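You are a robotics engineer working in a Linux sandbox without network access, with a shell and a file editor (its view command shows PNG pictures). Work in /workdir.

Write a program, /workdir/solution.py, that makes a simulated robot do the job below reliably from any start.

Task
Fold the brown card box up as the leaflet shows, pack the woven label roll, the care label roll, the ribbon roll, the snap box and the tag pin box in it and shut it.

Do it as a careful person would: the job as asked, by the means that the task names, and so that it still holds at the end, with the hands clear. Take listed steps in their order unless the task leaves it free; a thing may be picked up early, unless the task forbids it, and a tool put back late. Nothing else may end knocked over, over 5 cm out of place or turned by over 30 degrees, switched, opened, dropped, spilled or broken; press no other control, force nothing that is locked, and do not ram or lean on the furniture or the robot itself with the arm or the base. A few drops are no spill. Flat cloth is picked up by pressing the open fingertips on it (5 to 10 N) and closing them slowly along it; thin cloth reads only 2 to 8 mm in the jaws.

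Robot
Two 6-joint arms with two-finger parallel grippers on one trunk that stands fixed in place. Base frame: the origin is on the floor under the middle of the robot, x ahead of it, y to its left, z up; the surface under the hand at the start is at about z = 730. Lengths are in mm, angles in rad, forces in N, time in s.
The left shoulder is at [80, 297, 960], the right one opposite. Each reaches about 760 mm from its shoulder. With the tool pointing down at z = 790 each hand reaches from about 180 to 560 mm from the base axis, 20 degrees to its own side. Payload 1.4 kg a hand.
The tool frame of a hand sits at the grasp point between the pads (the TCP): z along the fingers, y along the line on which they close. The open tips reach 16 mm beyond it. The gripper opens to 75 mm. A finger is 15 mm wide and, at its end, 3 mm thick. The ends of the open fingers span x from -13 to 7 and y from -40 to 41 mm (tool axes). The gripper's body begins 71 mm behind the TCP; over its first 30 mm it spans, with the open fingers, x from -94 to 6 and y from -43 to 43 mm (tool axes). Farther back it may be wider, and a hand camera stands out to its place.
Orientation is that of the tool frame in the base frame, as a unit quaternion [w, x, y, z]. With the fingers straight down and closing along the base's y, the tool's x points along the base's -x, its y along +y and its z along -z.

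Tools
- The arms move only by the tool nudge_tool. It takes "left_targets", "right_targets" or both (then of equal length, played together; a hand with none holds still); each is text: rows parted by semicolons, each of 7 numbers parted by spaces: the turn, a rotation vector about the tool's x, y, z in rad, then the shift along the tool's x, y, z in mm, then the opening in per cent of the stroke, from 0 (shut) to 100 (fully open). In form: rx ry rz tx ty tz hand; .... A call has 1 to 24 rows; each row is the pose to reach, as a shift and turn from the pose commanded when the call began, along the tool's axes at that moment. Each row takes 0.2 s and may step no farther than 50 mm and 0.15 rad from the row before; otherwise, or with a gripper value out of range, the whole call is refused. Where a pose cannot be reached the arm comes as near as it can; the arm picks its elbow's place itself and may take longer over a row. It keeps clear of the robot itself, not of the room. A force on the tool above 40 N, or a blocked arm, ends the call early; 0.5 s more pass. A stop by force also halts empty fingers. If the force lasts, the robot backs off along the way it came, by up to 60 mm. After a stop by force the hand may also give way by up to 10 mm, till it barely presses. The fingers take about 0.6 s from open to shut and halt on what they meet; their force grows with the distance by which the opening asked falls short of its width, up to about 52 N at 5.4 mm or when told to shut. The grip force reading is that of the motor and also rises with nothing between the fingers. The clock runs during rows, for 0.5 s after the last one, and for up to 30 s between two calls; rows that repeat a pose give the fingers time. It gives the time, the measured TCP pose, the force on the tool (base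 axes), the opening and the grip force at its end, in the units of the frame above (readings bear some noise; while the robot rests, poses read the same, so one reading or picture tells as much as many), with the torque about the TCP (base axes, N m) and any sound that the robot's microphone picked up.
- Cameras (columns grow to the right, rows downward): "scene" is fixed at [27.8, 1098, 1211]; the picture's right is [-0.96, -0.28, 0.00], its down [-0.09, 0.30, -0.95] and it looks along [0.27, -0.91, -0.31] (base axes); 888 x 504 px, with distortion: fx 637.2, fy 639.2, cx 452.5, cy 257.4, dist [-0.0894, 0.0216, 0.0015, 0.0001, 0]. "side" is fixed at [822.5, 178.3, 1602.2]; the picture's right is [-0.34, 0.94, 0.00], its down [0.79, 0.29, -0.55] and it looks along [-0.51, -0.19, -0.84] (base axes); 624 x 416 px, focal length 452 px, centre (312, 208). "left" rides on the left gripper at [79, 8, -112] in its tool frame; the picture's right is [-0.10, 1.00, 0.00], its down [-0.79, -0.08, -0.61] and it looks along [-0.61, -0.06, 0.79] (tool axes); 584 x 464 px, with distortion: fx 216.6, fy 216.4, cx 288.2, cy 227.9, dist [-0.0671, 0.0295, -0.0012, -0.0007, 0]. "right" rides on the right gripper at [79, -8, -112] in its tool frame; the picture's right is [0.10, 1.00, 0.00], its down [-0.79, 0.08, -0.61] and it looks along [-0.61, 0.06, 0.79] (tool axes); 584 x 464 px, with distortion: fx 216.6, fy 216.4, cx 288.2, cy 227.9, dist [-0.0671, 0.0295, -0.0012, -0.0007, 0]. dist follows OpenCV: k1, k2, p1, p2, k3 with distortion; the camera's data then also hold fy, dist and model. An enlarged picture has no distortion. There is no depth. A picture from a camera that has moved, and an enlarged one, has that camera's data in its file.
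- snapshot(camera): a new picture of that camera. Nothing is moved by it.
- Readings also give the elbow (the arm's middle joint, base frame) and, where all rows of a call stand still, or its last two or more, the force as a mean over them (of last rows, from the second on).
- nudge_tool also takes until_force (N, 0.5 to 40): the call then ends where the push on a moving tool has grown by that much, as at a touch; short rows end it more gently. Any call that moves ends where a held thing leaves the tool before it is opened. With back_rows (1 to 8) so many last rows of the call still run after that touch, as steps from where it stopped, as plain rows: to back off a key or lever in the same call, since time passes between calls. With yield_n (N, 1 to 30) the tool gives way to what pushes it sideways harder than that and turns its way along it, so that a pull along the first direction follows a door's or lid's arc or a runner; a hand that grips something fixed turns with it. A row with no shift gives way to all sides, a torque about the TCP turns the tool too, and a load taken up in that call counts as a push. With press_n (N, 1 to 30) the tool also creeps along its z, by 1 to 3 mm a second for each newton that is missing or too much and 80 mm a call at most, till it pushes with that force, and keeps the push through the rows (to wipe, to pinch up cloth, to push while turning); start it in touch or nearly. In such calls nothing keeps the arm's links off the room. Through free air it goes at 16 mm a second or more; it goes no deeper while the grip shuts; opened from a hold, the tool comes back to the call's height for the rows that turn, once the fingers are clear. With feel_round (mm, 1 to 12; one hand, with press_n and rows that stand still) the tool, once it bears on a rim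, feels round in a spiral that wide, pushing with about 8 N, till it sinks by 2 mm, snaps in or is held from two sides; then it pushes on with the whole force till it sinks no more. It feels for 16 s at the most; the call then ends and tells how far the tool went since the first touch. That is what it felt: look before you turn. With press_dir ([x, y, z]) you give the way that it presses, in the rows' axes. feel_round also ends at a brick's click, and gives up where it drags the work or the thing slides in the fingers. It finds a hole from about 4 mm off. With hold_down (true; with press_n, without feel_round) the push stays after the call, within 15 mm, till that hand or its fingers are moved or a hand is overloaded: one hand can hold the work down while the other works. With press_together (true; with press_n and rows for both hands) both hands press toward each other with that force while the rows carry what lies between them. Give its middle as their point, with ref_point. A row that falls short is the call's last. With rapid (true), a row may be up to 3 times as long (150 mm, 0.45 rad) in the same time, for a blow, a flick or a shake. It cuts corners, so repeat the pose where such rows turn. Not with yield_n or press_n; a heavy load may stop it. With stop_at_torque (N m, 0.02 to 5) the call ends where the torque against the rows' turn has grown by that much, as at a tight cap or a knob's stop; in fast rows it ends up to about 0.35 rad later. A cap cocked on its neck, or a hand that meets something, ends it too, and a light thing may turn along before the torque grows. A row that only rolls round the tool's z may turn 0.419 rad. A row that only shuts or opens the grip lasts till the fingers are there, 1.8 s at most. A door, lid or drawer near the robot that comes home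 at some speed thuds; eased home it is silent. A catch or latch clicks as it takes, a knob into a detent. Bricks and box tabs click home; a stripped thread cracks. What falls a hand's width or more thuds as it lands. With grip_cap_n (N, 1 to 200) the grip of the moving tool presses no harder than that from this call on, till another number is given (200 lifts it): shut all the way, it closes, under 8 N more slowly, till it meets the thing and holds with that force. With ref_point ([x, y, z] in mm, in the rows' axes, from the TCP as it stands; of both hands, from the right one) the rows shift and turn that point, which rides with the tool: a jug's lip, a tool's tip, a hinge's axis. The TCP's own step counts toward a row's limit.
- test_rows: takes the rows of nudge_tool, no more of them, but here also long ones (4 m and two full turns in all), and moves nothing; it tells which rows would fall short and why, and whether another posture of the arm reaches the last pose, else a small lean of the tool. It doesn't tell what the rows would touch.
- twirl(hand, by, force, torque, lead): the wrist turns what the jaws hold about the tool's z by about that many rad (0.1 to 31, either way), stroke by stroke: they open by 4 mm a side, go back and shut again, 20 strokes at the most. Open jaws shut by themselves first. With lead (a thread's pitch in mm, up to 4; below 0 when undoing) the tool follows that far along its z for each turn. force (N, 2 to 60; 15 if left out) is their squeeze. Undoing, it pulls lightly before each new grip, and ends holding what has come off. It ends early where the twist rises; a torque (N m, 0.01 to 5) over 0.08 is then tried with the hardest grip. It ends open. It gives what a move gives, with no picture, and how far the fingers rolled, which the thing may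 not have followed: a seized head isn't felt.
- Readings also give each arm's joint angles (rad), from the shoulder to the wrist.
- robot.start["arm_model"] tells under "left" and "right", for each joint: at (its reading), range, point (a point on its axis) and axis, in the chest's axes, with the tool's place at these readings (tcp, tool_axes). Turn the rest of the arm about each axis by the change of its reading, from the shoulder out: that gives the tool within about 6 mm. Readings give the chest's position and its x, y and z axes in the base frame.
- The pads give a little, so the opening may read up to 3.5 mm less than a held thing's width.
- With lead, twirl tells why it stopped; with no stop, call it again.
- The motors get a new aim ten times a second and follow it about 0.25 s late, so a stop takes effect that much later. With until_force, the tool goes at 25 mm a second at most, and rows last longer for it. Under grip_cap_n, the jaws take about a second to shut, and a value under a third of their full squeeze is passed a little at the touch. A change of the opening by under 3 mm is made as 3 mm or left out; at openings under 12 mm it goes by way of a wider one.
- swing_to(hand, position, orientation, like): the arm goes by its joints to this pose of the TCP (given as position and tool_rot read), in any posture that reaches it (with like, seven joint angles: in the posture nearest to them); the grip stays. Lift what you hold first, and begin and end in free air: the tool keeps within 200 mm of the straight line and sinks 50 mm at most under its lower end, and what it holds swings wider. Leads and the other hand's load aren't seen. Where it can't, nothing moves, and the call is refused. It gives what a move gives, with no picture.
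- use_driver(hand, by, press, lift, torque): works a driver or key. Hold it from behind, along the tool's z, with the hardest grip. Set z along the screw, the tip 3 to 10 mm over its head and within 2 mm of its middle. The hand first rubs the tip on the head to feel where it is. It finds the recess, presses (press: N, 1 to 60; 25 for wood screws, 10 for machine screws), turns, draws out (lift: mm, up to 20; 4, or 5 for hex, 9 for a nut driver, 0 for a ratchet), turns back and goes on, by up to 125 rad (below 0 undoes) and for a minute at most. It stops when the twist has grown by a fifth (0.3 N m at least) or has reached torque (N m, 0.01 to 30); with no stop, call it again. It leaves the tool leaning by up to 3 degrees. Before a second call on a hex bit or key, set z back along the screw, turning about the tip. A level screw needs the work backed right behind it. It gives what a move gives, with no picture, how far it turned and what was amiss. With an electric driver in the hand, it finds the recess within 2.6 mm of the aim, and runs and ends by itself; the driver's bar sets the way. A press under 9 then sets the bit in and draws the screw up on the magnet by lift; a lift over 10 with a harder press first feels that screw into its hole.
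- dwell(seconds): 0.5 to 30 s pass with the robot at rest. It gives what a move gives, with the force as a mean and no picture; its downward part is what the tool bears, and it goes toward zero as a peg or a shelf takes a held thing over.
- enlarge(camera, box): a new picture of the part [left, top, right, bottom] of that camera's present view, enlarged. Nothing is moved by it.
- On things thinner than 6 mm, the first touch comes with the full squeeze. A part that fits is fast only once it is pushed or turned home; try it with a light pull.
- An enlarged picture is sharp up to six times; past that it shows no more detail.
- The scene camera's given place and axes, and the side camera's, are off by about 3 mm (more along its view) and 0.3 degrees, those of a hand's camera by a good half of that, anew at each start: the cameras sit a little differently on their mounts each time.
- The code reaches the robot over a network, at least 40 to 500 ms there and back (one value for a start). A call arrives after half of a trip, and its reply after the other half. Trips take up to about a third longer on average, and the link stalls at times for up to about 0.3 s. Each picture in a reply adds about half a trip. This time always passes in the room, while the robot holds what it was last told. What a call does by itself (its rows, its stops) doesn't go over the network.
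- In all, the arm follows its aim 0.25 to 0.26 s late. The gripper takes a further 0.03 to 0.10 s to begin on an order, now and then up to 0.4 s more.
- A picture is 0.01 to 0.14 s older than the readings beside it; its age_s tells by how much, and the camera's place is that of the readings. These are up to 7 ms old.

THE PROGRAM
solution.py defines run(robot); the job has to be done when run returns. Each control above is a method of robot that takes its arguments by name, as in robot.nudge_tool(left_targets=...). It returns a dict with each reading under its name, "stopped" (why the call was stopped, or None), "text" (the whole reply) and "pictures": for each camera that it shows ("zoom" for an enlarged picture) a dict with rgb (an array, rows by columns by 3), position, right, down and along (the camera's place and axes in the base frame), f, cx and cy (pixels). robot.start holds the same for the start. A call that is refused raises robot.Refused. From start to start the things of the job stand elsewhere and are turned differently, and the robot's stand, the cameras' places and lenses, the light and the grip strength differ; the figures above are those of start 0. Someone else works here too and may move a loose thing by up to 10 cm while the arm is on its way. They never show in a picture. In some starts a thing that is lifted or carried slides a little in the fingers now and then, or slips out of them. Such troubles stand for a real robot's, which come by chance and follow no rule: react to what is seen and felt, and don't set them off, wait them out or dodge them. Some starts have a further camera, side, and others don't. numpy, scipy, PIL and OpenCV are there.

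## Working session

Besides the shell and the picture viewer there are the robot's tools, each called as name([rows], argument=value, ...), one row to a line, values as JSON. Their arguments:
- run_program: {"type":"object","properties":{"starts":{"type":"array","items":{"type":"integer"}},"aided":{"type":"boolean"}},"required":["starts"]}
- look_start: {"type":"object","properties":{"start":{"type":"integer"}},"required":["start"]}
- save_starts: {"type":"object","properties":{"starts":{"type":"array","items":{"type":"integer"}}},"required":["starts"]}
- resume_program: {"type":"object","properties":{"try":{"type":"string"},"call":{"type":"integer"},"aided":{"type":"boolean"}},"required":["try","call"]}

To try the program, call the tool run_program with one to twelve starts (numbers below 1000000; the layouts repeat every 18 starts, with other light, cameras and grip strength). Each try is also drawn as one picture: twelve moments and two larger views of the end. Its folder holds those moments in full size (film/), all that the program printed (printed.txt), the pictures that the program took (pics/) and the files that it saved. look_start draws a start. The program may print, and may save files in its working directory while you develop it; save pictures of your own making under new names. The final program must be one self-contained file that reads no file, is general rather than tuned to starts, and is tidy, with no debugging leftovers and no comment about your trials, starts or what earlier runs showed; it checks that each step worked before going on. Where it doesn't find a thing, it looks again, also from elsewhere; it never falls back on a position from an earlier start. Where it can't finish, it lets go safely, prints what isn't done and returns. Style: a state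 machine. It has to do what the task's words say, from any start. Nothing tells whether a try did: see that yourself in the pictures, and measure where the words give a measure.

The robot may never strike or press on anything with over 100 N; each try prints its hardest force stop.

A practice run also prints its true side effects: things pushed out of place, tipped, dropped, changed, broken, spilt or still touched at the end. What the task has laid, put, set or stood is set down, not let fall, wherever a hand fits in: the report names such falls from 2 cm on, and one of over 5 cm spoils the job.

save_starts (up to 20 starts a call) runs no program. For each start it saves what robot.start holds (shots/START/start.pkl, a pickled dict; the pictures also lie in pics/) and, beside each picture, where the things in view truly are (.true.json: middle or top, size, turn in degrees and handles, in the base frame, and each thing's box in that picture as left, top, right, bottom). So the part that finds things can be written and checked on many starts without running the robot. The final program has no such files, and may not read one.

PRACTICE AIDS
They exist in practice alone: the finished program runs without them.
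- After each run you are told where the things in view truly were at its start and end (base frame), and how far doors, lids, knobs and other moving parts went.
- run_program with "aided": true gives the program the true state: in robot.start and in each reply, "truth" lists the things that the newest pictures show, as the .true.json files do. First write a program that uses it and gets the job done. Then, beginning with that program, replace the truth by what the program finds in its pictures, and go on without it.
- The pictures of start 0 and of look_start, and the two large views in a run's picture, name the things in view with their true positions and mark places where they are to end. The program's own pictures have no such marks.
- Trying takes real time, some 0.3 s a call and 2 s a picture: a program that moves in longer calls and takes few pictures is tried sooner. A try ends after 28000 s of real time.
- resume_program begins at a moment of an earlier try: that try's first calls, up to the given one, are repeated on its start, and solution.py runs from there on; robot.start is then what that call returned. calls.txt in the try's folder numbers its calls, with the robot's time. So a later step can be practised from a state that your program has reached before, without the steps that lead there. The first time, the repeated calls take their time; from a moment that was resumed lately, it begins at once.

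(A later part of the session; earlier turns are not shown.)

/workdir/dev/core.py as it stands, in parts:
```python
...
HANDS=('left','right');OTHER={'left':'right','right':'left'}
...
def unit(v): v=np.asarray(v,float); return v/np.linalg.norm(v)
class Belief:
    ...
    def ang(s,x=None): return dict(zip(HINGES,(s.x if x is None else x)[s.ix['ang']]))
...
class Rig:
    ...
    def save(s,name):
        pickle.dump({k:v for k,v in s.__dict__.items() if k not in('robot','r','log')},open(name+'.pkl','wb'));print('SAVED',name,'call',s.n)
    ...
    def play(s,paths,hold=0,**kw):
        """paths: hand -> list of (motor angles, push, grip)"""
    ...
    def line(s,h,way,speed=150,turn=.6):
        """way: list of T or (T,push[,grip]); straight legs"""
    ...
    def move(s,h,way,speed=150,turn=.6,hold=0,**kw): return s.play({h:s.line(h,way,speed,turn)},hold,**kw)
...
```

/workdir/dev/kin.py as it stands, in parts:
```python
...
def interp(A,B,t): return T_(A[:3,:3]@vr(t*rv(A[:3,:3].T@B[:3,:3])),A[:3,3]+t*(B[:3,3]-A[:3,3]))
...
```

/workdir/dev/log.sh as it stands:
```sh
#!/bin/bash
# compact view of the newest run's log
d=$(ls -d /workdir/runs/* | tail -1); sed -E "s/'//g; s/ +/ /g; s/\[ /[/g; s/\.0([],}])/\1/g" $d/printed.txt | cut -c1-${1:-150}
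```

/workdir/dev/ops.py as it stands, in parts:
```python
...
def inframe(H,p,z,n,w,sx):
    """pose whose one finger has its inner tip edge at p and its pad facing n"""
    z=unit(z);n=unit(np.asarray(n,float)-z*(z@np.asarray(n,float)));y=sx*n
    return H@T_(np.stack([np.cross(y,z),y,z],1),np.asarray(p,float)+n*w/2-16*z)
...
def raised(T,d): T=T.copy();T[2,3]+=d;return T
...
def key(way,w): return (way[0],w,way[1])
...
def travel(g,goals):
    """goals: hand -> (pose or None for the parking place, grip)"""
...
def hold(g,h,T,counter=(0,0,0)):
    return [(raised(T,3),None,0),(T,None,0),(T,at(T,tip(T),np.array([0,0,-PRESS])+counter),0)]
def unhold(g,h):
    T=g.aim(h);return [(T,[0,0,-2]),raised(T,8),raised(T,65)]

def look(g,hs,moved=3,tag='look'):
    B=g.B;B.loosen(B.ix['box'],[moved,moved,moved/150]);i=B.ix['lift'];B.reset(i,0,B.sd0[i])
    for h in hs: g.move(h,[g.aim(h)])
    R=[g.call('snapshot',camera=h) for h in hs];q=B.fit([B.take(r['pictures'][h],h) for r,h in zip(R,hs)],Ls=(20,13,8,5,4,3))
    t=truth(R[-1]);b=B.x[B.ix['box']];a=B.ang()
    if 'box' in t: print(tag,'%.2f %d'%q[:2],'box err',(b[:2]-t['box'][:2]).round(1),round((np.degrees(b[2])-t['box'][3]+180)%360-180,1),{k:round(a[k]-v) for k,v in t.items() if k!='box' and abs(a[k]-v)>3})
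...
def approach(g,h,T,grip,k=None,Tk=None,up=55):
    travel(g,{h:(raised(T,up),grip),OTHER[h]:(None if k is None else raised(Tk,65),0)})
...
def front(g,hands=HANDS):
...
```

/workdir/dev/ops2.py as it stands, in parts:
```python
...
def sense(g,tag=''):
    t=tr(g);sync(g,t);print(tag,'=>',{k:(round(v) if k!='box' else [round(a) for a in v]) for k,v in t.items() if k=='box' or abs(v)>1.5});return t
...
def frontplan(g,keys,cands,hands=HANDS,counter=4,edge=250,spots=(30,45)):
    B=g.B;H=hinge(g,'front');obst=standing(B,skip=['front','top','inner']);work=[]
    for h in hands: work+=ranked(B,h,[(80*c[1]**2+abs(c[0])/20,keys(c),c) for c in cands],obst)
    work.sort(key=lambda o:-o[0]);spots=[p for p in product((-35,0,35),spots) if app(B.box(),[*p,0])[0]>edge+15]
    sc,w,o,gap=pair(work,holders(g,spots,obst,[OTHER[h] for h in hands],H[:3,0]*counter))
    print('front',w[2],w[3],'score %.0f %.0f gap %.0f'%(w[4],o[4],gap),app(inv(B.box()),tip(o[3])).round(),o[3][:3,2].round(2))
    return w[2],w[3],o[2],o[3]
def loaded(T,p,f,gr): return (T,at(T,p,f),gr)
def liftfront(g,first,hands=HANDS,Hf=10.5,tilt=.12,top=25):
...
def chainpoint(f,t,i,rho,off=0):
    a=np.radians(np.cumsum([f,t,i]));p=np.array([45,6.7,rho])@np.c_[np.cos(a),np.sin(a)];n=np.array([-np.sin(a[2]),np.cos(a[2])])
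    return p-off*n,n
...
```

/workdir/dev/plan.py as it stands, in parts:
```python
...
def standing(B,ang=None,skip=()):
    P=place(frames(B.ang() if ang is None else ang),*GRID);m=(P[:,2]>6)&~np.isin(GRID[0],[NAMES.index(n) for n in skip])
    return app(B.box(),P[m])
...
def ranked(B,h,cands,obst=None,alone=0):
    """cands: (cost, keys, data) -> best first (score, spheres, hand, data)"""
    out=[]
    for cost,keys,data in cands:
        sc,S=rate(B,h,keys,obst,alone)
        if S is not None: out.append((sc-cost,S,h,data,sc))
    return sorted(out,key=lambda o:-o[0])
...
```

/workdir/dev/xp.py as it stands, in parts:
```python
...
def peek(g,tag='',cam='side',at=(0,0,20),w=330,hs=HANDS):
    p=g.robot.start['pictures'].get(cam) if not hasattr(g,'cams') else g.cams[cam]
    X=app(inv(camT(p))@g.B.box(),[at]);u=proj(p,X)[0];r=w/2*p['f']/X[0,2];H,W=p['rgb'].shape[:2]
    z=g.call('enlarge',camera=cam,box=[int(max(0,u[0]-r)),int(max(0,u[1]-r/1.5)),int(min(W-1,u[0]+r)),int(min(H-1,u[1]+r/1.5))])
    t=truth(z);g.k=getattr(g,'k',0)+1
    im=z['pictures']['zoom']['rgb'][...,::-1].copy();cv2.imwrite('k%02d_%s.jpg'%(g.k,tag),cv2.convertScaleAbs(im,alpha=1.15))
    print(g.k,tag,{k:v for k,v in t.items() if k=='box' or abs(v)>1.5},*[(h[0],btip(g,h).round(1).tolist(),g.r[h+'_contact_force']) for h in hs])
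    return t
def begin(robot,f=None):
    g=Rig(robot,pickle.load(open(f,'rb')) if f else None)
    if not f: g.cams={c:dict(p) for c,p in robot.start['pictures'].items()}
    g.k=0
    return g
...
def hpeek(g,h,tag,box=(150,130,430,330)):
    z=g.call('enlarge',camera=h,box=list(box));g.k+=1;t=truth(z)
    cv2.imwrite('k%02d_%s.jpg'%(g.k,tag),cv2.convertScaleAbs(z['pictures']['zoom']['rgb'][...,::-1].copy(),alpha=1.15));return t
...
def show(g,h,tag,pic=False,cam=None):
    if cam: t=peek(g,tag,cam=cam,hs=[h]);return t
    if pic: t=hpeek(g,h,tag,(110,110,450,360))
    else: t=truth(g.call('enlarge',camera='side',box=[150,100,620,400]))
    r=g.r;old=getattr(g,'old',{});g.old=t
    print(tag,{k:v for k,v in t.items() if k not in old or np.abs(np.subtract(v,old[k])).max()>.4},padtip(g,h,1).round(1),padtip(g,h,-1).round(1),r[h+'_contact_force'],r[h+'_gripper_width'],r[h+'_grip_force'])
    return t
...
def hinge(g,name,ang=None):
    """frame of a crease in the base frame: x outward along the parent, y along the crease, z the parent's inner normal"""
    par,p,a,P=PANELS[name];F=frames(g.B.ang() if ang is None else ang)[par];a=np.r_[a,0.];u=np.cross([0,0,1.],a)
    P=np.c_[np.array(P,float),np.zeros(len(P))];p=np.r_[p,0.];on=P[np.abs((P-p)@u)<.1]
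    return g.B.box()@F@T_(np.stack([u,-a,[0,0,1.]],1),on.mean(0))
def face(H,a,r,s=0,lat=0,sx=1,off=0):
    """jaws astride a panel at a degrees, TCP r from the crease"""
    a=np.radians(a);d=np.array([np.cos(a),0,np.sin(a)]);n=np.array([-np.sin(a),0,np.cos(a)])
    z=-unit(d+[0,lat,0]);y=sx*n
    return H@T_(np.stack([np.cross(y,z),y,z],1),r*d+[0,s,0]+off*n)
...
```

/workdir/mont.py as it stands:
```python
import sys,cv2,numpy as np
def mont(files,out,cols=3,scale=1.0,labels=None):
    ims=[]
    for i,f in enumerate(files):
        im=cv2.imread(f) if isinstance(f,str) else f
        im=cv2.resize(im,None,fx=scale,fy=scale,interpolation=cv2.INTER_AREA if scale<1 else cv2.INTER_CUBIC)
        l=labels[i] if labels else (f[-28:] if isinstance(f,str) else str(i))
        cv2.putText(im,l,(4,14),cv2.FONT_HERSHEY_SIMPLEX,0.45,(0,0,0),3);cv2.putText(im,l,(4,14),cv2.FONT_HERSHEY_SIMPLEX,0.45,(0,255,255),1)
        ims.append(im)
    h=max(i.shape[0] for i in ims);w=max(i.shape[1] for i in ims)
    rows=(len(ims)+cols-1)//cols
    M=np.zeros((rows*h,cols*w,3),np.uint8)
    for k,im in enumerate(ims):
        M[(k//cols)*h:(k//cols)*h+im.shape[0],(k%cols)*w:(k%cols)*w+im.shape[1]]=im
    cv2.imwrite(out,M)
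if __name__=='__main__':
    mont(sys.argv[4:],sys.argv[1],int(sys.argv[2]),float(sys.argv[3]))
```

resume_program(try="045_start4", call=178, aided=true)

```text
start 4: the program ran to its end; ended at 366 s after 61 calls; force stops 0; side effects: none; picture: runs/046_start4/film.png
truly, at the start (base frame, mm): brown card box middle [379.0, 28.0, 731.0], turned 177.0 degrees; woven label roll middle [491.0, -284.0, 739.0], turned 12.0 degrees; brown card box inside top [379.0, 26.0, 733.0], turned 177.0 degrees; care label roll middle [602.0, -163.0, 740.0], turned -83.0 degrees; ribbon roll middle [576.0, 24.0, 738.0], turned -171.0 degrees; snap box middle [693.0, 242.0, 740.0], turned 122.0 degrees; tag pin box middle [600.0, 123.0, 740.0], turned -125.0 degrees; brown card box wall top middle [384.0, 143.0, 731.0], turned to -0.0 degrees (shut 90.0, open 0.0); brown card box inner wall middle [386.0, 168.0, 731.0], turned to 0.0 degrees (shut 90.0, open 0.0); brown card box front wall middle [383.0, 117.0, 731.0], turned to -0.0 degrees (shut 90.0, open 0.0); brown card box right front ear middle [264.0, 125.0, 731.0], turned to -0.0 degrees (shut 90.0, open 0.0); brown card box left front ear middle [502.0, 114.0, 731.0], turned to -0.0 degrees (shut 90.0, open 0.0); brown card box right side middle [260.0, 33.0, 731.0], turned to 0.0 degrees (shut 90.0, open 0.0); brown card box left side middle [498.0, 22.0, 731.0], turned to 0.0 degrees (shut 90.0, open 0.0); brown card box back wall middle [375.0, -62.0, 731.0], turned to -0.0 degrees (shut 90.0, open 0.0); brown card box right back ear middle [256.0, -56.0, 731.0], turned to 0.0 degrees (shut 90.0, open 0.0)
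truly, at the end (base frame, mm): brown card box middle [398.0, 14.0, 731.0], turned -178.0 degrees; woven label roll middle [491.0, -284.0, 739.0], turned 12.0 degrees; brown card box inside top [398.0, 12.0, 733.0], turned -178.0 degrees; care label roll middle [602.0, -163.0, 740.0], turned -83.0 degrees; ribbon roll middle [582.0, 23.0, 738.0], turned -172.0 degrees; snap box middle [693.0, 242.0, 740.0], turned 122.0 degrees; tag pin box middle [600.0, 123.0, 740.0], turned -125.0 degrees; small square tray middle [370.0, 410.0, 741.0], turned -90.0 degrees; brown card box lid flap middle [405.0, -239.0, 732.0], turned to 0.0 degrees (shut 90.0, open 0.0); spare label bundle middle [335.0, 522.0, 742.0], turned -84.0 degrees; brown card box right lid wing middle [294.0, -165.0, 732.0], turned to 0.1 degrees (shut 90.0, open 0.0); thread reel middle [415.0, 520.0, 757.0], turned 90.0 degrees; brown card box lid middle [403.0, -159.0, 732.0], turned to -0.1 degrees (shut 90.0, open 0.0); brown card box wall top middle [395.0, 107.0, 771.0], turned to 41.6 degrees (shut 90.0, open 0.0); brown card box inner wall middle [396.0, 85.0, 779.0], turned to 73.3 degrees (shut 90.0, open 0.0); brown card box right front ear middle [327.0, 77.0, 755.0], turned to 85.8 degrees (shut 90.0, open 0.0)
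truly, parts that move: brown card box wall top turns from 90 (shut) to 0 (open) degrees: -0 at the start, -0 to 77 on the way, 41.6 at the end; brown card box inner wall turns from 90 (shut) to 0 (open) degrees: 0 at the start, 0 to 134.2 on the way, 73.3 at the end; brown card box front wall turns from 90 (shut) to 0 (open) degrees: -0 at the start, -0.1 to 95.3 on the way, 53.9 at the end; brown card box right front ear turns from 90 (shut) to 0 (open) degrees: -0 at the start, -77.3 to 150 on the way, 85.8 at the end; brown card box left front ear turns from 90 (shut) to 0 (open) degrees: -0 at the start, -76.7 to 150.6 on the way, 86 at the end; brown card box right side turns from 90 (shut) to 0 (open) degrees: 0 at the start, 0 to 160.7 on the way, 87.8 at the end; brown card box left side turns from 90 (shut) to 0 (open) degrees: 0 at the start, 0 to 160.5 on the way, 88.1 at the end; brown card box back wall turns from 90 (shut) to 0 (open) degrees: -0 at the start, -0.8 to 0.3 on the way, 0.1 at the end
 ] [ -1.2 -68.2  37.7] [0.3, 0.6, 27.9] 39.0 13.6
down0.2 e[ -0.   2. -14.] F[ -0.1  -1.1 -24. ] {'inner': 26.5, 'top': 74.9, 'earFL': 116.6, 'earFR': 116.4} [ -0.2 -29.8  35. ] [ -0.1 -68.8  34.8] [0.5, 1.8, 28.7] 39.0 13.1
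shut {'top': 27.7, 'inner': 134.1, 'front': 90.7, 'earFL': 90.2, 'earFR': 90.2} [ -4.7 -59.2  40.3] [ -4.7 -67.9  40.3] [1.8, -2.1, 9.9] 8.7 52.6
229.9, -200.1, 1155.9]
left joints allow a turn about the tool's z of: [2.618, -1.571]
chest position: [-0.4, -0.2, 959.9]
chest axes: [[1.0, 0.0, 0.0004], [0.0, 1.0, 0.0001], [-0.0004, -0.0001, 1.0]]
rolled => {'box': [398, 14, 731, -178, 0], 'inner': 73, 'top': 42, 'front': 54, 'earBL': 76, 'earBR': 80, 'earFL': 86, 'earFR': 86, 'sideL': 88}
 => {'box': [398, 14, 731, -178, 0], 'top': 42, 'inner': 73, 'earFR': 86}
4 front {'box': [398.0, 14.0, 731.0, -178.0, 0], 'top': 41.6, 'inner': 73.3, 'earFR': 85.8} ('l', [96.5, -332.3, 218.8], [2.6, 0.8, 1.2]) ('r', [119.9, 350.4, 219.0], [-1.1, 0.5, -1.8])
SAVED rolled call 239
```

```bash
cd /workdir && dev/log.sh 210 | grep -v "^ *$"
```

```text
front left (0, 0, 1) score 25 25 gap 34 [35. 45. 2.] [0. 0. -1.]
look 0.99 145 box err [-0.2 -1.1] -0.2 {}
touch {box: [398, 14, 731, -178, 0], earBR: 80.2, back: 0.2, sideR: 81.3, earBL: 76} [3.7 -98.7 8.6] [3.7 -158.8 0.6] [-3.4, 7, 3.9] 60.6 3.1
lifted {inner: 13.7, top: 15.7, front: 13.2} [2.5 -84.9 51.6] [2.8 -145. 43.5] [-1.3, 7.9, 0] 60.6 4.7
first => {box: [398, 14, 731, -178, 0], earBR: 80, top: 3, sideR: 81, earFR: 82, earFL: 81, earBL: 76}
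SAVED first call 189
front left (0, 0, 1) score 25 25 gap 32 [-0. 45. 2.] [0.2 0.4 -0.9]
look 0.99 136 box err [-0.5 -1.3] -0.5 {}
touch {inner: 1.1, top: 3, front: 0.3} [3.6 -98.2 8.8] [3.7 -158.2 0.6] [-2.7, 7.4, 3.6] 60.6 3.0
pushed {inner: 11.1, top: 14.6, front: 49.3} [4.2 -49.5 87.4] [4. -109.2 78.9] [-3.3, 6.2, 4.1] 60.3 2.0
0.0 e[0. 13. -2.] F[0.4 -2.8 -0.4] {inner: 6.2, top: 9.6, front: 84.4, earFR: 88.4, earFL: 88.2} [0.9 -6.1 92.3] [0.8 -65.4 83.1] [-3.4, 4.4, 0.4] 60.0 1.4
0.1 e[0. 12. -3.] F[0.7 -1.3 -1. ] {inner: 5.3, top: 8.4} [0.5 -7.4 92. ] [0.5 -66.7 83.1] [-4.6, 3.2, 1.5] 60.0 0.5
1.0 e[-1. -2. 0.] F[0.5 -1.6 -1.3] {inner: 4.6, top: 7.6} [-1.5 -7.9 87.9] [-1.5 -67.5 81. ] [-4.2, 4.2, 0.1] 60.0 0.3
held {front: 85.5} [-1.7 -6.9 87.5] [-1.3 -66.6 81. ] [-5, 4.2, 0.9] 60.0 0.3
second => {box: [398, 14, 731, -178, 0], earBL: 76, earBR: 80, top: 4, sideL: 79, sideR: 81, front: 47, earFL: 81}
SAVED front call 208
front left (0, 0, 1) score 25 24 gap 31 [-0. 38. 2.] [0.2 0.4 -0.9]
look 0.91 116 box err [0.6 0.3] -0.4 {}
up {inner: 9.8, top: 14.3, front: 93.3, earFL: 106.4, earFR: 110, sideR: 80.3} [-2.8 -47.1 83.8] [-3.6 -95.9 70.3] [-4.2, 5.3, 0.3] 50.7 0.0
over0.0 e[-3. 7. 7.] F[-0.2 -2.6 -5.6] {inner: 12.7, top: 56.1, front: 95.3, earFL: 119, earFR: 127.8, sideR: 79.3} [-2.7 -24.3 59.6] [-3.1 -74.6 52.8] [-2.5, 4.9, 5.3] 50.7 0.1
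over0.1 e[-3. 6. 6.] F[-0.5 -1.1 -3.1] {inner: 11.6, earFL: 117.7, earFR: 123.3} [-2.5 -25.4 60.2] [-2.6 -75.8 54. ] [-2.7, 3, 3.4] 50.7 0.1
over1.0 e[-3. -2. -15.] F[-0.8 2.1 -10.3] {inner: 14.4, top: 61, front: 94.3, earFL: 119.9, earFR: 119.7, sideR: 79.8} [-2.7 -26.2 55.3] [-2.6 -77.2 55. ] [0.2, -0.6, 13.1] 51.0 0.8
over1.1 e[-3. -1. -13.] F[-0.9 1.1 -14.2] {top: 62.2, inner: 15.8, earFL: 120.6, earFR: 120.5, sideR: 80.7} [-2.6 -26.1 53.3] [-2.5 -77.1 53. ] [1.3, -0.3, 17.3] 51.0 0.9
down0.0 e[-2. 3. -17.] F[-0.4 -0.1 -21.6] {inner: 23.2, top: 76.8, front: 91.5, earFL: 117.7, earFR: 117.2, sideR: 91.8} [-1.5 -29. 38.7] [-1.4 -68.3 38.4] [1.8, -0.2, 25.7] 39.3 13.5
down0.1 e[-1. 3. -17.] F[-0.3 -0.6 -24. ] {inner: 24.3, top: 76.2, earFL: 117.2} [-1.3 -29.2 38. ] [-1.2 -68.2 37.7] [0.3, 0.6, 27.9] 39.0 13.6
down0.2 e[-0. 2. -14.] F[-0.1 -1.1 -24. ] {inner: 26.5, top: 74.9, earFL: 116.6, earFR: 116.4} [-0.2 -29.8 35. ] [-0.1 -68.8 34.8] [0.5, 1.8, 28.7] 39.0 13.1
shut {top: 27.7, inner: 134.1, front: 90.7, earFL: 90.2, earFR: 90.2} [-4.7 -59.2 40.3] [-4.7 -67.9 40.3] [1.8, -2.1, 9.9] 8.7 52.6
229.9, -200.1, 1155.9]
left joints allow a turn about the tools z of: [2.618, -1.571]
chest position: [-0.4, -0.2, 959.9]
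chest axes: [[1, 0, 0.0004], [0, 1, 0.0001], [-0.0004, -0.0001, 1]]
rolled => {box: [398, 14, 731, -178, 0], inner: 73, top: 42, front: 54, earBL: 76, earBR: 80, earFL: 86, earFR: 86, sideL: 88}
 => {box: [398, 14, 731, -178, 0], top: 42, inner: 73, earFR: 86}
4 front {box: [398, 14, 731, -178, 0], top: 41.6, inner: 73.3, earFR: 85.8} (l, [96.5, -332.3, 218.8], [2.6, 0.8, 1.2]) (r, [119.9, 350.4, 219], [-1.1, 0.5, -1.8])
SAVED rolled call 239
```

```bash
cd /workdir && cat >> dev/ops2.py <<'E'
def upright(g,name,hands=HANDS,to=95):
    B=g.B;H=hinge(g,name);obst=standing(B,skip=[name]);work=[]
    for h in hands:
        work+=ranked(B,h,[(30*lat**2+abs(s)/10,[(face(H,88,26,s,lat,sx),34),(face(H,to,26,s,lat,sx),3),(raised(face(H,88,26,s,lat,sx),55),34)],(s,lat,sx)) for s,lat,sx in product((-20,0,20),(-.5,-.25,0,.25,.5),(1,-1))],obst)
    w=max(work,key=lambda o:o[0]);h,c=w[2:4];print('upright',name,h,c,'score %.0f'%w[4])
    approach(g,h,face(H,88,26,*c),45);look(g,[h]);H=hinge(g,name);T=face(H,88,26,*c);T1=face(H,to,26,*c)
    g.move(h,[T],speed=80,hold=1);g.move(h,[(T,None,0)]*4+[(T1,[0,0,-2],0)]*3,grip_cap_n=20);show(g,h,'tilted')
    g.move(h,[(face(H,90,26,*c),[0,0,-1],0)]*2+[(face(H,90,26,*c),None,40)]*3+[raised(T,60)],speed=100)
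def rollfront(g,hands=HANDS):
    B=g.B;H=hinge(g,'front');A=B.ang();f0,t0,i0=A['front'],A['top'],A['inner']
    def spot(c,x,z,fx=0,fz=0,w=50,tilt=0):
        s,lat,sx=c;return inframe(H,[x,s,z+6*abs(lat)],[-tilt,lat,-1],[1,0,0],w,sx),app(H,[x,s,z]),H[:3,:3]@[fx,0,fz],w/.75
    push=lambda *a,**k:loaded(*spot(*a,**k))
    def on(c,f,t,i,F,w=50):
        p,n=chainpoint(f,t,i,34,2);d=n if f+t+i<180 else np.array([0,-1.])
        return spot(c,p[0]+2*max(0,-n[0]),p[1],*(F*d),w,np.interp(f+t+i,[60,100,130,175,220],[0,.25,.25,0,-.08]))
    e=chainpoint(f0,t0,i0,47,2)[0];z0=chainpoint(f0,t0,i0,30)[0][1];x0=max(e[0],45*np.cos(np.radians(f0)))+12;t1=max(t0+10,15)
    h,c,k,Th=frontplan(g,lambda c:[key(push(c,x0,z0),50),key(loaded(*on(c,91,max(t1,30),8,9.5)),50),key(loaded(*on(c,91,90,40,14,36)),36),(push(c,x0,z0+45)[0],50)],list(product((-15,0,15),(-.3,-.15,0,.15,.3),(1,-1))),hands,3,spots=(20,38))
    approach(g,h,push(c,x0,z0)[0],50/.75,k,Th,45);look(g,[h]);H=hinge(g,'front')
    g.play({h:g.line(h,[push(c,x0,z0)],speed=70),k:g.line(k,hold(g,k,Th,H[:3,0]*3),speed=80)},hold=1)
    g.move(h,[loaded(*on(c,f,t0+(t1-t0)*u,i0+6*u,4.8*min(1,.3+u))) for u in np.linspace(0,1,9) for f in[f0+u*(91-f0)]],speed=60);show(g,h,'up')
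    ts=np.linspace(t1,90,7)
    g.move(h,[loaded(*on(c,91,t,i0+8,8.5)) for t in ts[:4]],speed=40);show(g,h,'over')
    g.move(h,[loaded(*on(c,91,t,i0+8,10)) for t in ts[4:]],speed=40);show(g,h,'over');hpeek(g,h,'flat',(100,100,480,400))
    for i,w,F in((25,46,12),(40,40,15),(50,34,17)): g.move(h,[loaded(*on(c,91,90,i,F,w))],speed=30,hold=1,grip_cap_n=25);show(g,h,'down%d'%i)
    hpeek(g,h,'down',(100,100,480,400))
    for i,F in((60,12),(70,10),(80,8),(90,7),(100,6)):
        x,z=chainpoint(91,90,min(i,90),34,2)[0];g.move(h,[push(c,x,z,0,-F,-x-(i-90)*.5*(i>90),-.08)],speed=30,hold=2);show(g,h,'in%d'%i)
    hpeek(g,h,'shut',(100,100,480,400))
    g.move(h,[push(c,-22,z,0,0,38)]*4+[push(c,-22,95,0,0,38)],speed=80);g.move(k,unhold(g,k))
E
cat > solution.py <<'E'
import sys;sys.path.insert(0,'/workdir/dev')
from ops2 import *
def run(robot):
    g=begin(robot,'/workdir/runs/045_start4/ears.pkl')
    upright(g,'sideR');upright(g,'sideL');sense(g,'upright');g.save('upright')
    liftfront(g,True);sense(g,'first');liftfront(g,False);sense(g,'second');g.save('front')
    rollfront(g);sense(g,'rolled')
    travel(g,{h:(None,0) for h in HANDS});sense(g);peek(g,'front');g.save('rolled')
    print(' '*1500)
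E
python3 dev/dry.py 4 | tail -6
```

```text
upright sideR right (0, 0, -1) score 25
upright sideL left (0, 0.5, -1) score 25
front left (0, 0, 1) score 25 25 gap 34 [35. 45.  2.] [ 0.  0. -1.]
front left (0, 0, 1) score 25 25 gap 32 [-0. 45.  2.] [ 0.2  0.4 -0.9]
front left (-15, 0, 1) score 25 24 gap 28 [-0. 38.  2.] [ 0.2  0.4 -0.9]
dry ok
```

resume_program(try="045_start4", call=178, aided=true)

```text
start 4: the program ran to its end; ended at 399 s after 80 calls; force stops 0; side effects: none; picture: runs/047_start4/film.png
truly, at the start (base frame, mm): brown card box middle [379.0, 28.0, 731.0], turned 177.0 degrees; woven label roll middle [491.0, -284.0, 739.0], turned 12.0 degrees; brown card box inside top [379.0, 26.0, 733.0], turned 177.0 degrees; care label roll middle [602.0, -163.0, 740.0], turned -83.0 degrees; ribbon roll middle [576.0, 24.0, 738.0], turned -171.0 degrees; snap box middle [693.0, 242.0, 740.0], turned 122.0 degrees; tag pin box middle [600.0, 123.0, 740.0], turned -125.0 degrees; brown card box wall top middle [384.0, 143.0, 731.0], turned to -0.0 degrees (shut 90.0, open 0.0); brown card box inner wall middle [386.0, 168.0, 731.0], turned to 0.0 degrees (shut 90.0, open 0.0); brown card box front wall middle [383.0, 117.0, 731.0], turned to -0.0 degrees (shut 90.0, open 0.0); brown card box right front ear middle [264.0, 125.0, 731.0], turned to -0.0 degrees (shut 90.0, open 0.0); brown card box left front ear middle [502.0, 114.0, 731.0], turned to -0.0 degrees (shut 90.0, open 0.0); brown card box right side middle [260.0, 33.0, 731.0], turned to 0.0 degrees (shut 90.0, open 0.0); brown card box left side middle [498.0, 22.0, 731.0], turned to 0.0 degrees (shut 90.0, open 0.0); brown card box back wall middle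 [375.0, -62.0, 731.0], turned to -0.0 degrees (shut 90.0, open 0.0); brown card box right back ear middle [256.0, -56.0, 731.0], turned to 0.0 degrees (shut 90.0, open 0.0)
truly, at the end (base frame, mm): brown card box middle [407.0, 8.0, 732.0], turned -179.0 degrees; woven label roll middle [491.0, -285.0, 739.0], turned 12.0 degrees; brown card box inside top [407.0, 7.0, 733.0], turned -179.0 degrees; care label roll middle [602.0, -163.0, 740.0], turned -83.0 degrees; ribbon roll middle [582.0, 23.0, 738.0], turned -172.0 degrees; snap box middle [693.0, 242.0, 740.0], turned 122.0 degrees; tag pin box middle [600.0, 123.0, 740.0], turned -125.0 degrees; small square tray middle [370.0, 410.0, 741.0], turned -90.0 degrees; brown card box lid flap middle [411.0, -245.0, 732.0], turned to 0.1 degrees (shut 90.0, open 0.0); spare label bundle middle [335.0, 522.0, 742.0], turned -84.0 degrees; brown card box right lid wing middle [301.0, -170.0, 732.0], turned to 0.2 degrees (shut 90.0, open 0.0); thread reel middle [415.0, 520.0, 757.0], turned 90.0 degrees; brown card box lid middle [410.0, -165.0, 732.0], turned to -0.0 degrees (shut 90.0, open 0.0); brown card box wall top middle [405.0, 101.0, 771.0], turned to 54.6 degrees (shut 90.0, open 0.0); brown card box inner wall middle [405.0, 79.0, 778.0], turned to 61.7 degrees (shut 90.0, open 0.0); brown card box right front ear middle [336.0, 72.0, 755.0], turned to 85.6 degrees (shut 90.0, open 0.0)
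truly, parts that move: brown card box wall top turns from 90 (shut) to 0 (open) degrees: -0 at the start, -0 to 98.6 on the way, 54.6 at the end; brown card box inner wall turns from 90 (shut) to 0 (open) degrees: 0 at the start, 0 to 110.4 on the way, 61.7 at the end; brown card box front wall turns from 90 (shut) to 0 (open) degrees: -0 at the start, -0.2 to 92.6 on the way, 52.5 at the end; brown card box right front ear turns from 90 (shut) to 0 (open) degrees: -0 at the start, -0 to 110.5 on the way, 85.6 at the end; brown card box left front ear turns from 90 (shut) to 0 (open) degrees: -0 at the start, -0 to 109.4 on the way, 85.9 at the end; brown card box right side turns from 90 (shut) to 0 (open) degrees: 0 at the start, 0 to 92.1 on the way, 89.8 at the end; brown card box left side turns from 90 (shut) to 0 (open) degrees: 0 at the start, 0 to 92 on the way, 88.1 at the end; brown card box back wall turns from 90 (shut) to 0 (open) degrees: -0 at the start, -0.2 to 0.2 on the way, 0 at the end
.7, 'top': 95.4} [ -1.8 -32.6   2.4] [ -1.4 -70.9   5.5] [0.5, 0.0, 11.0] 38.4 22.5
in70 {'inner': 42.5, 'top': 95.0} [ -2.1 -33.2   2.6] [ -1.7 -71.2   5.4] [1.3, -2.8, 10.9] 38.1 21.4
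in80 {'inner': 49.6, 'front': 89.5, 'top': 89.7} [ -2.6 -34.3   3. ] [ -2.3 -71.4   5.6] [2.3, -4.0, 7.7] 37.2 21.9
in90 {'box': [407.0, 8.0, 731.0, -179.0, 0], 'inner': 74.6, 'front': 90.4, 'top': 86.1, 'sideR': 89.9} [ -2.6 -45.2   3.7] [ -2.5 -70.9   5.4] [0.9, -0.6, 2.6] 25.8 15.3
in100 {'inner': 110.4, 'top': 69.7} [ -0.4 -58.7   4. ] [ -0.4 -68.6   4.8] [-5.0, 5.4, 4.5] 9.9 19.0
rolled => {'box': [407, 8, 732, -179, 0], 'inner': 62, 'top': 55, 'front': 52, 'earBR': 80, 'earBL': 76, 'earFL': 86, 'earFR': 86, 'sideL': 88}
 => {'box': [407, 8, 732, -179, 0], 'top': 55, 'inner': 62, 'earFR': 86}
4 front {'box': [407.0, 8.0, 732.0, -179.0, 0], 'top': 54.6, 'inner': 61.7, 'earFR': 85.6} ('l', [113.6, -334.6, 220.1], [1.4, 0.8, 1.7]) ('r', [124.1, 347.2, 223.7], [-0.4, 0.0, -1.6])
SAVED rolled call 258
```

```bash
cd /workdir && dev/log.sh 210 | grep -v -E "^ *$|^look|^touch|^[01]\.[01]"
```

```text
upright sideR right (0, 0, -1) score 25
tilted {box: [406, 15, 732, -179, 0], sideR: 92.1, earBR: 80.2, wingR: 0.2} [90.1 0. 8.2] [92.5 -0. 8.4] [-2.6, -3.1, 1.9] 2.4 22.1
upright sideL left (0, 0.5, -1) score 25
tilted {box: [391, 17, 732, -179, 0], sideL: 92, earBL: 75.9, wingL: 0.2} [-87.8 4.3 7. ] [-90.2 4.3 7.2] [4.5, -1.5, 0.2] 2.4 22.5
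upright => {box: [406, 8, 732, -179, 0], sideL: 88, earFL: 81, earBL: 76, earFR: 82, earBR: 80}
SAVED upright call 193
front left (0, 0, 1) score 25 25 gap 33 [35. 45. 2.] [0. 0. -1.]
lifted {inner: 12, top: 13.2, front: 14.4} [1.5 -85. 49.9] [1.7 -145.5 42.4] [1.1, 5.8, -1.8] 60.9 2.7
first => {box: [406, 8, 732, -179, 0], earBR: 80, sideR: 88, earFL: 81, earFR: 82, earBL: 76}
front left (0, 0, 1) score 25 25 gap 32 [0. 45. 2.] [0.2 0.4 -0.9]
pushed {inner: 9.6, top: 10.8, front: 49.9, earFR: 83.4, earFL: 83.1, sideR: 85.5} [1.4 -52.4 84.9] [1.3 -112.8 77.6] [-4.4, 7.4, 4.4] 60.9 1.7
held {} [-0.8 -4.7 87.8] [-0.9 -64.9 80.7] [-4.1, 4.3, 1.5] 60.6 0.6
second => {box: [406, 8, 731, -179, 0], earBL: 76, earBR: 80, sideL: 84, sideR: 84, front: 48, earFL: 82}
SAVED front call 223
front left (0, 0, 1) score 25 23 gap 36 [0. 38. 2.] [0.2 0.4 -0.9]
up {inner: 11.9, top: 14.5, front: 92.3, earFL: 105.8, earFR: 106.4, sideR: 82.2} [-3.1 -47. 84.8] [-3.7 -94.2 71.9] [-3.4, 5.7, 2.3] 48.9 0.0
over {inner: 12.8, top: 62.2, earFL: 109.4, earFR: 110.1} [-3.1 -24.7 57.9] [-3.2 -73.4 51.2] [-2.9, 3.8, 2.9] 49.2 0.0
over {top: 98.6, inner: 23.5, front: 90.7, earFL: 93, earFR: 93.1, sideR: 90.8} [-3. -30.6 27.9] [-2.7 -79.8 30.3] [-2.5, 1.5, 7.1] 49.2 0.0
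down25 {inner: 36.9, earFL: 91.6, earFR: 91.7} [-2. -30.7 17.2] [-1.6 -77.1 20.7] [-1.9, 1.3, 4.8] 46.5 0.1
down40 {inner: 38.9, top: 97.6, earFR: 90, earFL: 89.8} [-0. -31. 2.8] [0.3 -72.3 6.4] [-2.8, 1.3, 6.2] 41.4 0.0
down50 {inner: 41, top: 95.9} [-1.8 -32.8 2.1] [-1.3 -71. 5.4] [-0.4, -0.6, 11] 38.4 23.1
in60 {inner: 41.7, top: 95.4} [-1.8 -32.6 2.4] [-1.4 -70.9 5.5] [0.5, 0, 11] 38.4 22.5
in70 {inner: 42.5, top: 95} [-2.1 -33.2 2.6] [-1.7 -71.2 5.4] [1.3, -2.8, 10.9] 38.1 21.4
in80 {inner: 49.6, front: 89.5, top: 89.7} [-2.6 -34.3 3. ] [-2.3 -71.4 5.6] [2.3, -4, 7.7] 37.2 21.9
in90 {box: [407, 8, 731, -179, 0], inner: 74.6, front: 90.4, top: 86.1, sideR: 89.9} [-2.6 -45.2 3.7] [-2.5 -70.9 5.4] [0.9, -0.6, 2.6] 25.8 15.3
in100 {inner: 110.4, top: 69.7} [-0.4 -58.7 4. ] [-0.4 -68.6 4.8] [-5, 5.4, 4.5] 9.9 19.0
rolled => {box: [407, 8, 732, -179, 0], inner: 62, top: 55, front: 52, earBR: 80, earBL: 76, earFL: 86, earFR: 86, sideL: 88}
 => {box: [407, 8, 732, -179, 0], top: 55, inner: 62, earFR: 86}
4 front {box: [407, 8, 732, -179, 0], top: 54.6, inner: 61.7, earFR: 85.6} (l, [113.6, -334.6, 220.1], [1.4, 0.8, 1.7]) (r, [124.1, 347.2, 223.7], [-0.4, 0, -1.6])
SAVED rolled call 258
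```

```bash
cd /workdir && ls runs/047_start4 && python3 mont.py v/a.png 2 0.8 runs/047_start4/k0*.jpg && python3 -c "
import cv2;print(cv2.imread('/workdir/v/a.png').shape)"
```

```text
calls.txt
film
film.png
front.pkl
k01_flat.jpg
k02_down.jpg
k03_shut.jpg
k04_front.jpg
pics
printed.txt
rolled.pkl
solution.py
upright.pkl
(740, 998, 3)
```

View /workdir/v/a.png

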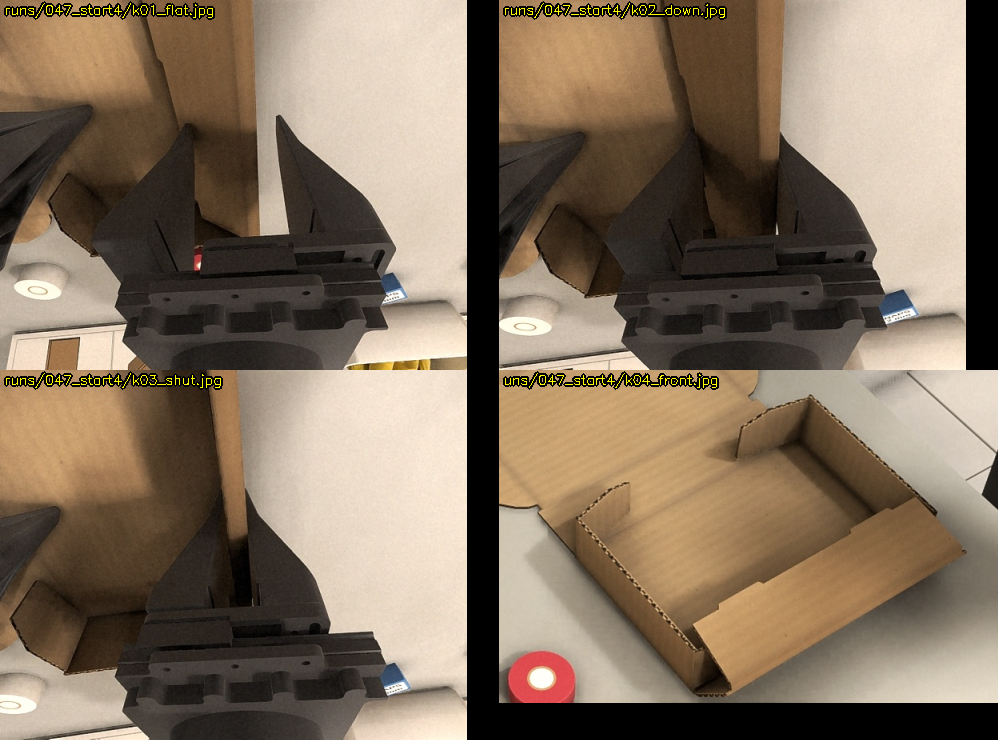

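```bash
cd /workdir && cat > solution.py <<'E'
import sys;sys.path.insert(0,'/workdir/dev')
from ops2 import *
def run(robot):
    g=begin(robot,'/workdir/runs/047_start4/front.pkl')
    B=g.B;H=hinge(g,'front');A=B.ang();f0,t0,i0=A['front'],A['top'],A['inner'];hands=HANDS
    def spot(c,x,z,fx=0,fz=0,w=50,tilt=0):
        s,lat,sx=c;return inframe(H,[x,s,z+6*abs(lat)],[-tilt,lat,-1],[1,0,0],w,sx),app(H,[x,s,z]),H[:3,:3]@[fx,0,fz],w/.75
    push=lambda *a,**k:loaded(*spot(*a,**k))
    def on(c,f,t,i,F,w=50):
        p,n=chainpoint(f,t,i,32,2);d=n if f+t+i<180 else unit(n+[0,-1.])
        return spot(c,p[0]+2*max(0,-n[0]),p[1],*(F*d),w,np.interp(f+t+i,[60,100,130,175,220],[0,.25,.25,0,-.08]))
    e=chainpoint(f0,t0,i0,47,2)[0];z0=chainpoint(f0,t0,i0,30)[0][1];x0=max(e[0],45*np.cos(np.radians(f0)))+12;t1=max(t0+10,15)
    h,c,k,Th=frontplan(g,lambda c:[key(push(c,x0,z0),50),key(loaded(*on(c,91,max(t1,30),8,9.5)),50),key(loaded(*on(c,91,90,40,14,36)),36),(push(c,x0,z0+45)[0],50)],list(product((-15,0,15),(-.3,-.15,0,.15,.3),(1,-1))),hands,3,spots=(20,38))
    approach(g,h,push(c,x0,z0)[0],50/.75,k,Th,45);look(g,[h]);H=hinge(g,'front')
    g.play({h:g.line(h,[push(c,x0,z0)],speed=70),k:g.line(k,hold(g,k,Th,H[:3,0]*3),speed=80)},hold=1)
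    g.move(h,[loaded(*on(c,f,t0+(t1-t0)*u,i0+6*u,4.8*min(1,.3+u))) for u in np.linspace(0,1,9) for f in[f0+u*(91-f0)]],speed=60);show(g,h,'up')
    ts=np.linspace(t1,90,7)
    g.move(h,[loaded(*on(c,91,t,i0+8,8)) for t in ts],speed=40);show(g,h,'over')
    g.move(h,[loaded(*on(c,91,92,30,8,42))],speed=30,hold=1,grip_cap_n=25);show(g,h,'down');g.c=(h,c,k,Th);g.save('down')
    for i in (40,50,58,65,71,77,82,86,90,94,98):
        x,z=chainpoint(91,90,min(i,90),32,2)[0];g.move(h,[push(c,x,z,0,-6,-x+2.5-(i-90)*.5*(i>90),-.08)],speed=30,hold=2);show(g,h,'in%d'%i)
    g.save('in')
    for F in (10,15,20): g.move(h,[push(c,x,z,0,-F,6,-.08)],hold=2);show(g,h,'F%d'%F)
    g.move(h,[push(c,-22,z,0,0,38)]*4+[push(c,-22,95,0,0,38)],speed=80);g.move(k,unhold(g,k));sense(g)
    print(' '*1500)
E
python3 dev/dry.py 4 | tail -2
```

```text
front left (0, 0, 1) score 25 24 gap 30 [ 0. 38.  2.] [ 0.2  0.4 -0.9]
dry ok
```

resume_program(try="047_start4", call=223, aided=true)

```text
start 4: the program crashed; ended at 377 s after 13 calls; force stops 0; side effects: trims box is still touched; trims box front is still touched; trims box inner is still touched; picture: runs/048_start4/film.png
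truly, at the start (base frame, mm): brown card box middle [379.0, 28.0, 731.0], turned 177.0 degrees; woven label roll middle [491.0, -284.0, 739.0], turned 12.0 degrees; brown card box inside top [379.0, 26.0, 733.0], turned 177.0 degrees; care label roll middle [602.0, -163.0, 740.0], turned -83.0 degrees; ribbon roll middle [576.0, 24.0, 738.0], turned -171.0 degrees; snap box middle [693.0, 242.0, 740.0], turned 122.0 degrees; tag pin box middle [600.0, 123.0, 740.0], turned -125.0 degrees; brown card box wall top middle [384.0, 143.0, 731.0], turned to -0.0 degrees (shut 90.0, open 0.0); brown card box inner wall middle [386.0, 168.0, 731.0], turned to 0.0 degrees (shut 90.0, open 0.0); brown card box front wall middle [383.0, 117.0, 731.0], turned to -0.0 degrees (shut 90.0, open 0.0); brown card box right front ear middle [264.0, 125.0, 731.0], turned to -0.0 degrees (shut 90.0, open 0.0); brown card box left front ear middle [502.0, 114.0, 731.0], turned to -0.0 degrees (shut 90.0, open 0.0); brown card box right side middle [260.0, 33.0, 731.0], turned to 0.0 degrees (shut 90.0, open 0.0); brown card box left side middle [498.0, 22.0, 731.0], turned to 0.0 degrees (shut 90.0, open 0.0); brown card box back wall middle [375.0, -62.0, 731.0], turned to -0.0 degrees (shut 90.0, open 0.0); brown card box right back ear middle [256.0, -56.0, 731.0], turned to 0.0 degrees (shut 90.0, open 0.0)
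truly, at the end (base frame, mm): brown card box middle [406.0, 8.0, 731.0], turned -179.0 degrees; woven label roll middle [491.0, -285.0, 739.0], turned 12.0 degrees; brown card box inside top [406.0, 6.0, 733.0], turned -179.0 degrees; care label roll middle [602.0, -163.0, 740.0], turned -83.0 degrees; ribbon roll middle [582.0, 23.0, 738.0], turned -172.0 degrees; snap box middle [693.0, 242.0, 740.0], turned 122.0 degrees; tag pin box middle [600.0, 123.0, 740.0], turned -125.0 degrees; brown card box inner wall middle [405.0, 54.0, 758.0], turned to 43.2 degrees (shut 90.0, open 0.0); brown card box wall top middle [405.0, 71.0, 776.0], turned to 98.2 degrees (shut 90.0, open 0.0); brown card box front wall middle [405.0, 74.0, 754.0], turned to 90.5 degrees (shut 90.0, open 0.0); brown card box back wall middle [408.0, -81.0, 732.0], turned to 0.2 degrees (shut 90.0, open 0.0); brown card box left front ear middle [473.0, 73.0, 754.0], turned to 90.0 degrees (shut 90.0, open 0.0); brown card box right back ear middle [336.0, -61.0, 754.0], turned to 80.1 degrees (shut 90.0, open 0.0); brown card box right front ear middle [337.0, 70.0, 754.0], turned to 90.0 degrees (shut 90.0, open 0.0); brown card box left back ear middle [479.0, -60.0, 754.0], turned to 75.9 degrees (shut 90.0, open 0.0); brown card box right side middle [310.0, 6.0, 754.0], turned to 90.3 degrees (shut 90.0, open 0.0)
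truly, parts that move: brown card box wall top turns from 90 (shut) to 0 (open) degrees: -0 at the start, -0 to 98.7 on the way, 98.2 at the end; brown card box inner wall turns from 90 (shut) to 0 (open) degrees: 0 at the start, 0 to 43.2 on the way, 43.2 at the end; brown card box front wall turns from 90 (shut) to 0 (open) degrees: -0 at the start, -0.2 to 92.3 on the way, 90.5 at the end; brown card box right front ear turns from 90 (shut) to 0 (open) degrees: -0 at the start, -0 to 106.9 on the way, 90 at the end; brown card box left front ear turns from 90 (shut) to 0 (open) degrees: -0 at the start, -0 to 106.2 on the way, 90 at the end; brown card box right side turns from 90 (shut) to 0 (open) degrees: 0 at the start, 0 to 92.1 on the way, 90.3 at the end; brown card box left side turns from 90 (shut) to 0 (open) degrees: 0 at the start, 0 to 92 on the way, 83.9 at the end; brown card box back wall turns from 90 (shut) to 0 (open) degrees: -0 at the start, -0.2 to 0.2 on the way, 0.2 at the end
front left (0, 0, 1) score 25 24 gap 30 [ 0. 38.  2.] [ 0.2  0.4 -0.9]
look 0.88 115 box err [0.8 0.5] 0.0 {}
up {'inner': 11.7, 'top': 14.3, 'front': 92.3, 'earFL': 106.2, 'earFR': 106.9, 'sideR': 82.2} [ -2.9 -47.9  83.5] [ -3.5 -95.   70.4] [-3.8, 5.9, 2.3] 48.9 0.0
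over {'top': 98.0, 'inner': 18.1, 'front': 90.6, 'earFL': 90.0, 'earFR': 90.1, 'sideR': 90.3} [ -2.9 -27.4  42.1] [ -3.1 -76.9  43.5] [-1.7, -0.1, 5.5] 49.5 0.6
down {'top': 98.7, 'inner': 32.4} [ -2.5 -36.2  25.5] [ -2.2 -78.   29.3] [-4.1, 2.5, 6.7] 42.0 0.6
SAVED down call 233
in40 {'top': 98.2} [ -3.5 -32.1  23.3] [ -3.4 -68.9  26.6] [-3.1, 2.1, 4.8] 36.9 0.1
   ! 236 ['stopped in row 3 (left hand): the held thing left the tool; the commanded pose is now the measured one']
    left [0.1, -0.1, 1.8] [-0.13, -0.07, 0.03] q [0.58, 0.99, 1.22, 0.99, 1.65, 0.58] cmd [[0.57, 1.04, 1.25, 0.95, 1.66, 0.58], [0.57, 1.04, 1.25, 0.95, 1.66, 0.58], [0.57, 1.04, 1.25, 0.95, 1.66, 0.58]]
Traceback (most recent call last):
  File "solution.py", line 21, in run
    x,z=chainpoint(91,90,min(i,90),32,2)[0];g.move(h,[push(c,x,z,0,-6,-x+2.5-(i-90)*.5*(i>90),-.08)],speed=30,hold=2);show(g,h,'in%d'%i)
                                            ~~~~~~^^^^^^^^^^^^^^^^^^^^^^^^^^^^^^^^^^^^^^^^^^^^^^^^^^^^^^^^^^^^^^^^^^^
  File "/workdir/dev/core.py", line 171, in move
    def move(s,h,way,speed=150,turn=.6,hold=0,**kw): return s.play({h:s.line(h,way,speed,turn)},hold,**kw)
                                                            ~~~~~~^^^^^^^^^^^^^^^^^^^^^^^^^^^^^^^^^^^^^^^^
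  File "/workdir/dev/core.py", line 157, in play
    return s.send(poses,grips,**kw)
           ~~~~~~^^^^^^^^^^^^^^^^^^
  File "/workdir/dev/core.py", line 141, in send
    if r['stopped'] or any('out of reach' in k for k in r): raise Short(str(odd))
                                                            ^^^^^^^^^^^^^^^^^^^^^
core.Short: ['stopped in row 3 (left hand): the held thing left the tool; the commanded pose is now the measured one']
```

```bash
cd /workdir && dev/log.sh 210 | grep -v -E "^ *$|^look|^touch|^[01]\.[01]"
```

```text
front left (0, 0, 1) score 25 24 gap 30 [0. 38. 2.] [0.2 0.4 -0.9]
up {inner: 11.7, top: 14.3, front: 92.3, earFL: 106.2, earFR: 106.9, sideR: 82.2} [-2.9 -47.9 83.5] [-3.5 -95. 70.4] [-3.8, 5.9, 2.3] 48.9 0.0
over {top: 98, inner: 18.1, front: 90.6, earFL: 90, earFR: 90.1, sideR: 90.3} [-2.9 -27.4 42.1] [-3.1 -76.9 43.5] [-1.7, -0.1, 5.5] 49.5 0.6
down {top: 98.7, inner: 32.4} [-2.5 -36.2 25.5] [-2.2 -78. 29.3] [-4.1, 2.5, 6.7] 42.0 0.6
SAVED down call 233
in40 {top: 98.2} [-3.5 -32.1 23.3] [-3.4 -68.9 26.6] [-3.1, 2.1, 4.8] 36.9 0.1
 ! 236 [stopped in row 3 (left hand): the held thing left the tool; the commanded pose is now the measured one]
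 left [0.1, -0.1, 1.8] [-0.13, -0.07, 0.03] q [0.58, 0.99, 1.22, 0.99, 1.65, 0.58] cmd [[0.57, 1.04, 1.25, 0.95, 1.66, 0.58], [0.57, 1.04, 1.25, 0.95, 1.66, 0.58], [0.57, 1.04, 1.25, 0.95, 1.66, 0.58]]
Traceback (most recent call last):
 File "solution.py", line 21, in run
 x,z=chainpoint(91,90,min(i,90),32,2)[0];g.move(h,[push(c,x,z,0,-6,-x+2.5-(i-90)*.5*(i>90),-.08)],speed=30,hold=2);show(g,h,in%d%i)
 ~~~~~~^^^^^^^^^^^^^^^^^^^^^^^^^^^^^^^^^^^^^^^^^^^^^^^^^^^^^^^^^^^^^^^^^^^
 File "/workdir/dev/core.py", line 171, in move
 def move(s,h,way,speed=150,turn=.6,hold=0,**kw): return s.play({h:s.line(h,way,speed,turn)},hold,**kw)
 ~~~~~~^^^^^^^^^^^^^^^^^^^^^^^^^^^^^^^^^^^^^^^^
 File "/workdir/dev/core.py", line 157, in play
 return s.send(poses,grips,**kw)
 ~~~~~~^^^^^^^^^^^^^^^^^^
 File "/workdir/dev/core.py", line 141, in send
 if r[stopped] or any(out of reach in k for k in r): raise Short(str(odd))
 ^^^^^^^^^^^^^^^^^^^^^
core.Short: [stopped in row 3 (left hand): the held thing left the tool; the commanded pose is now the measured one]
```

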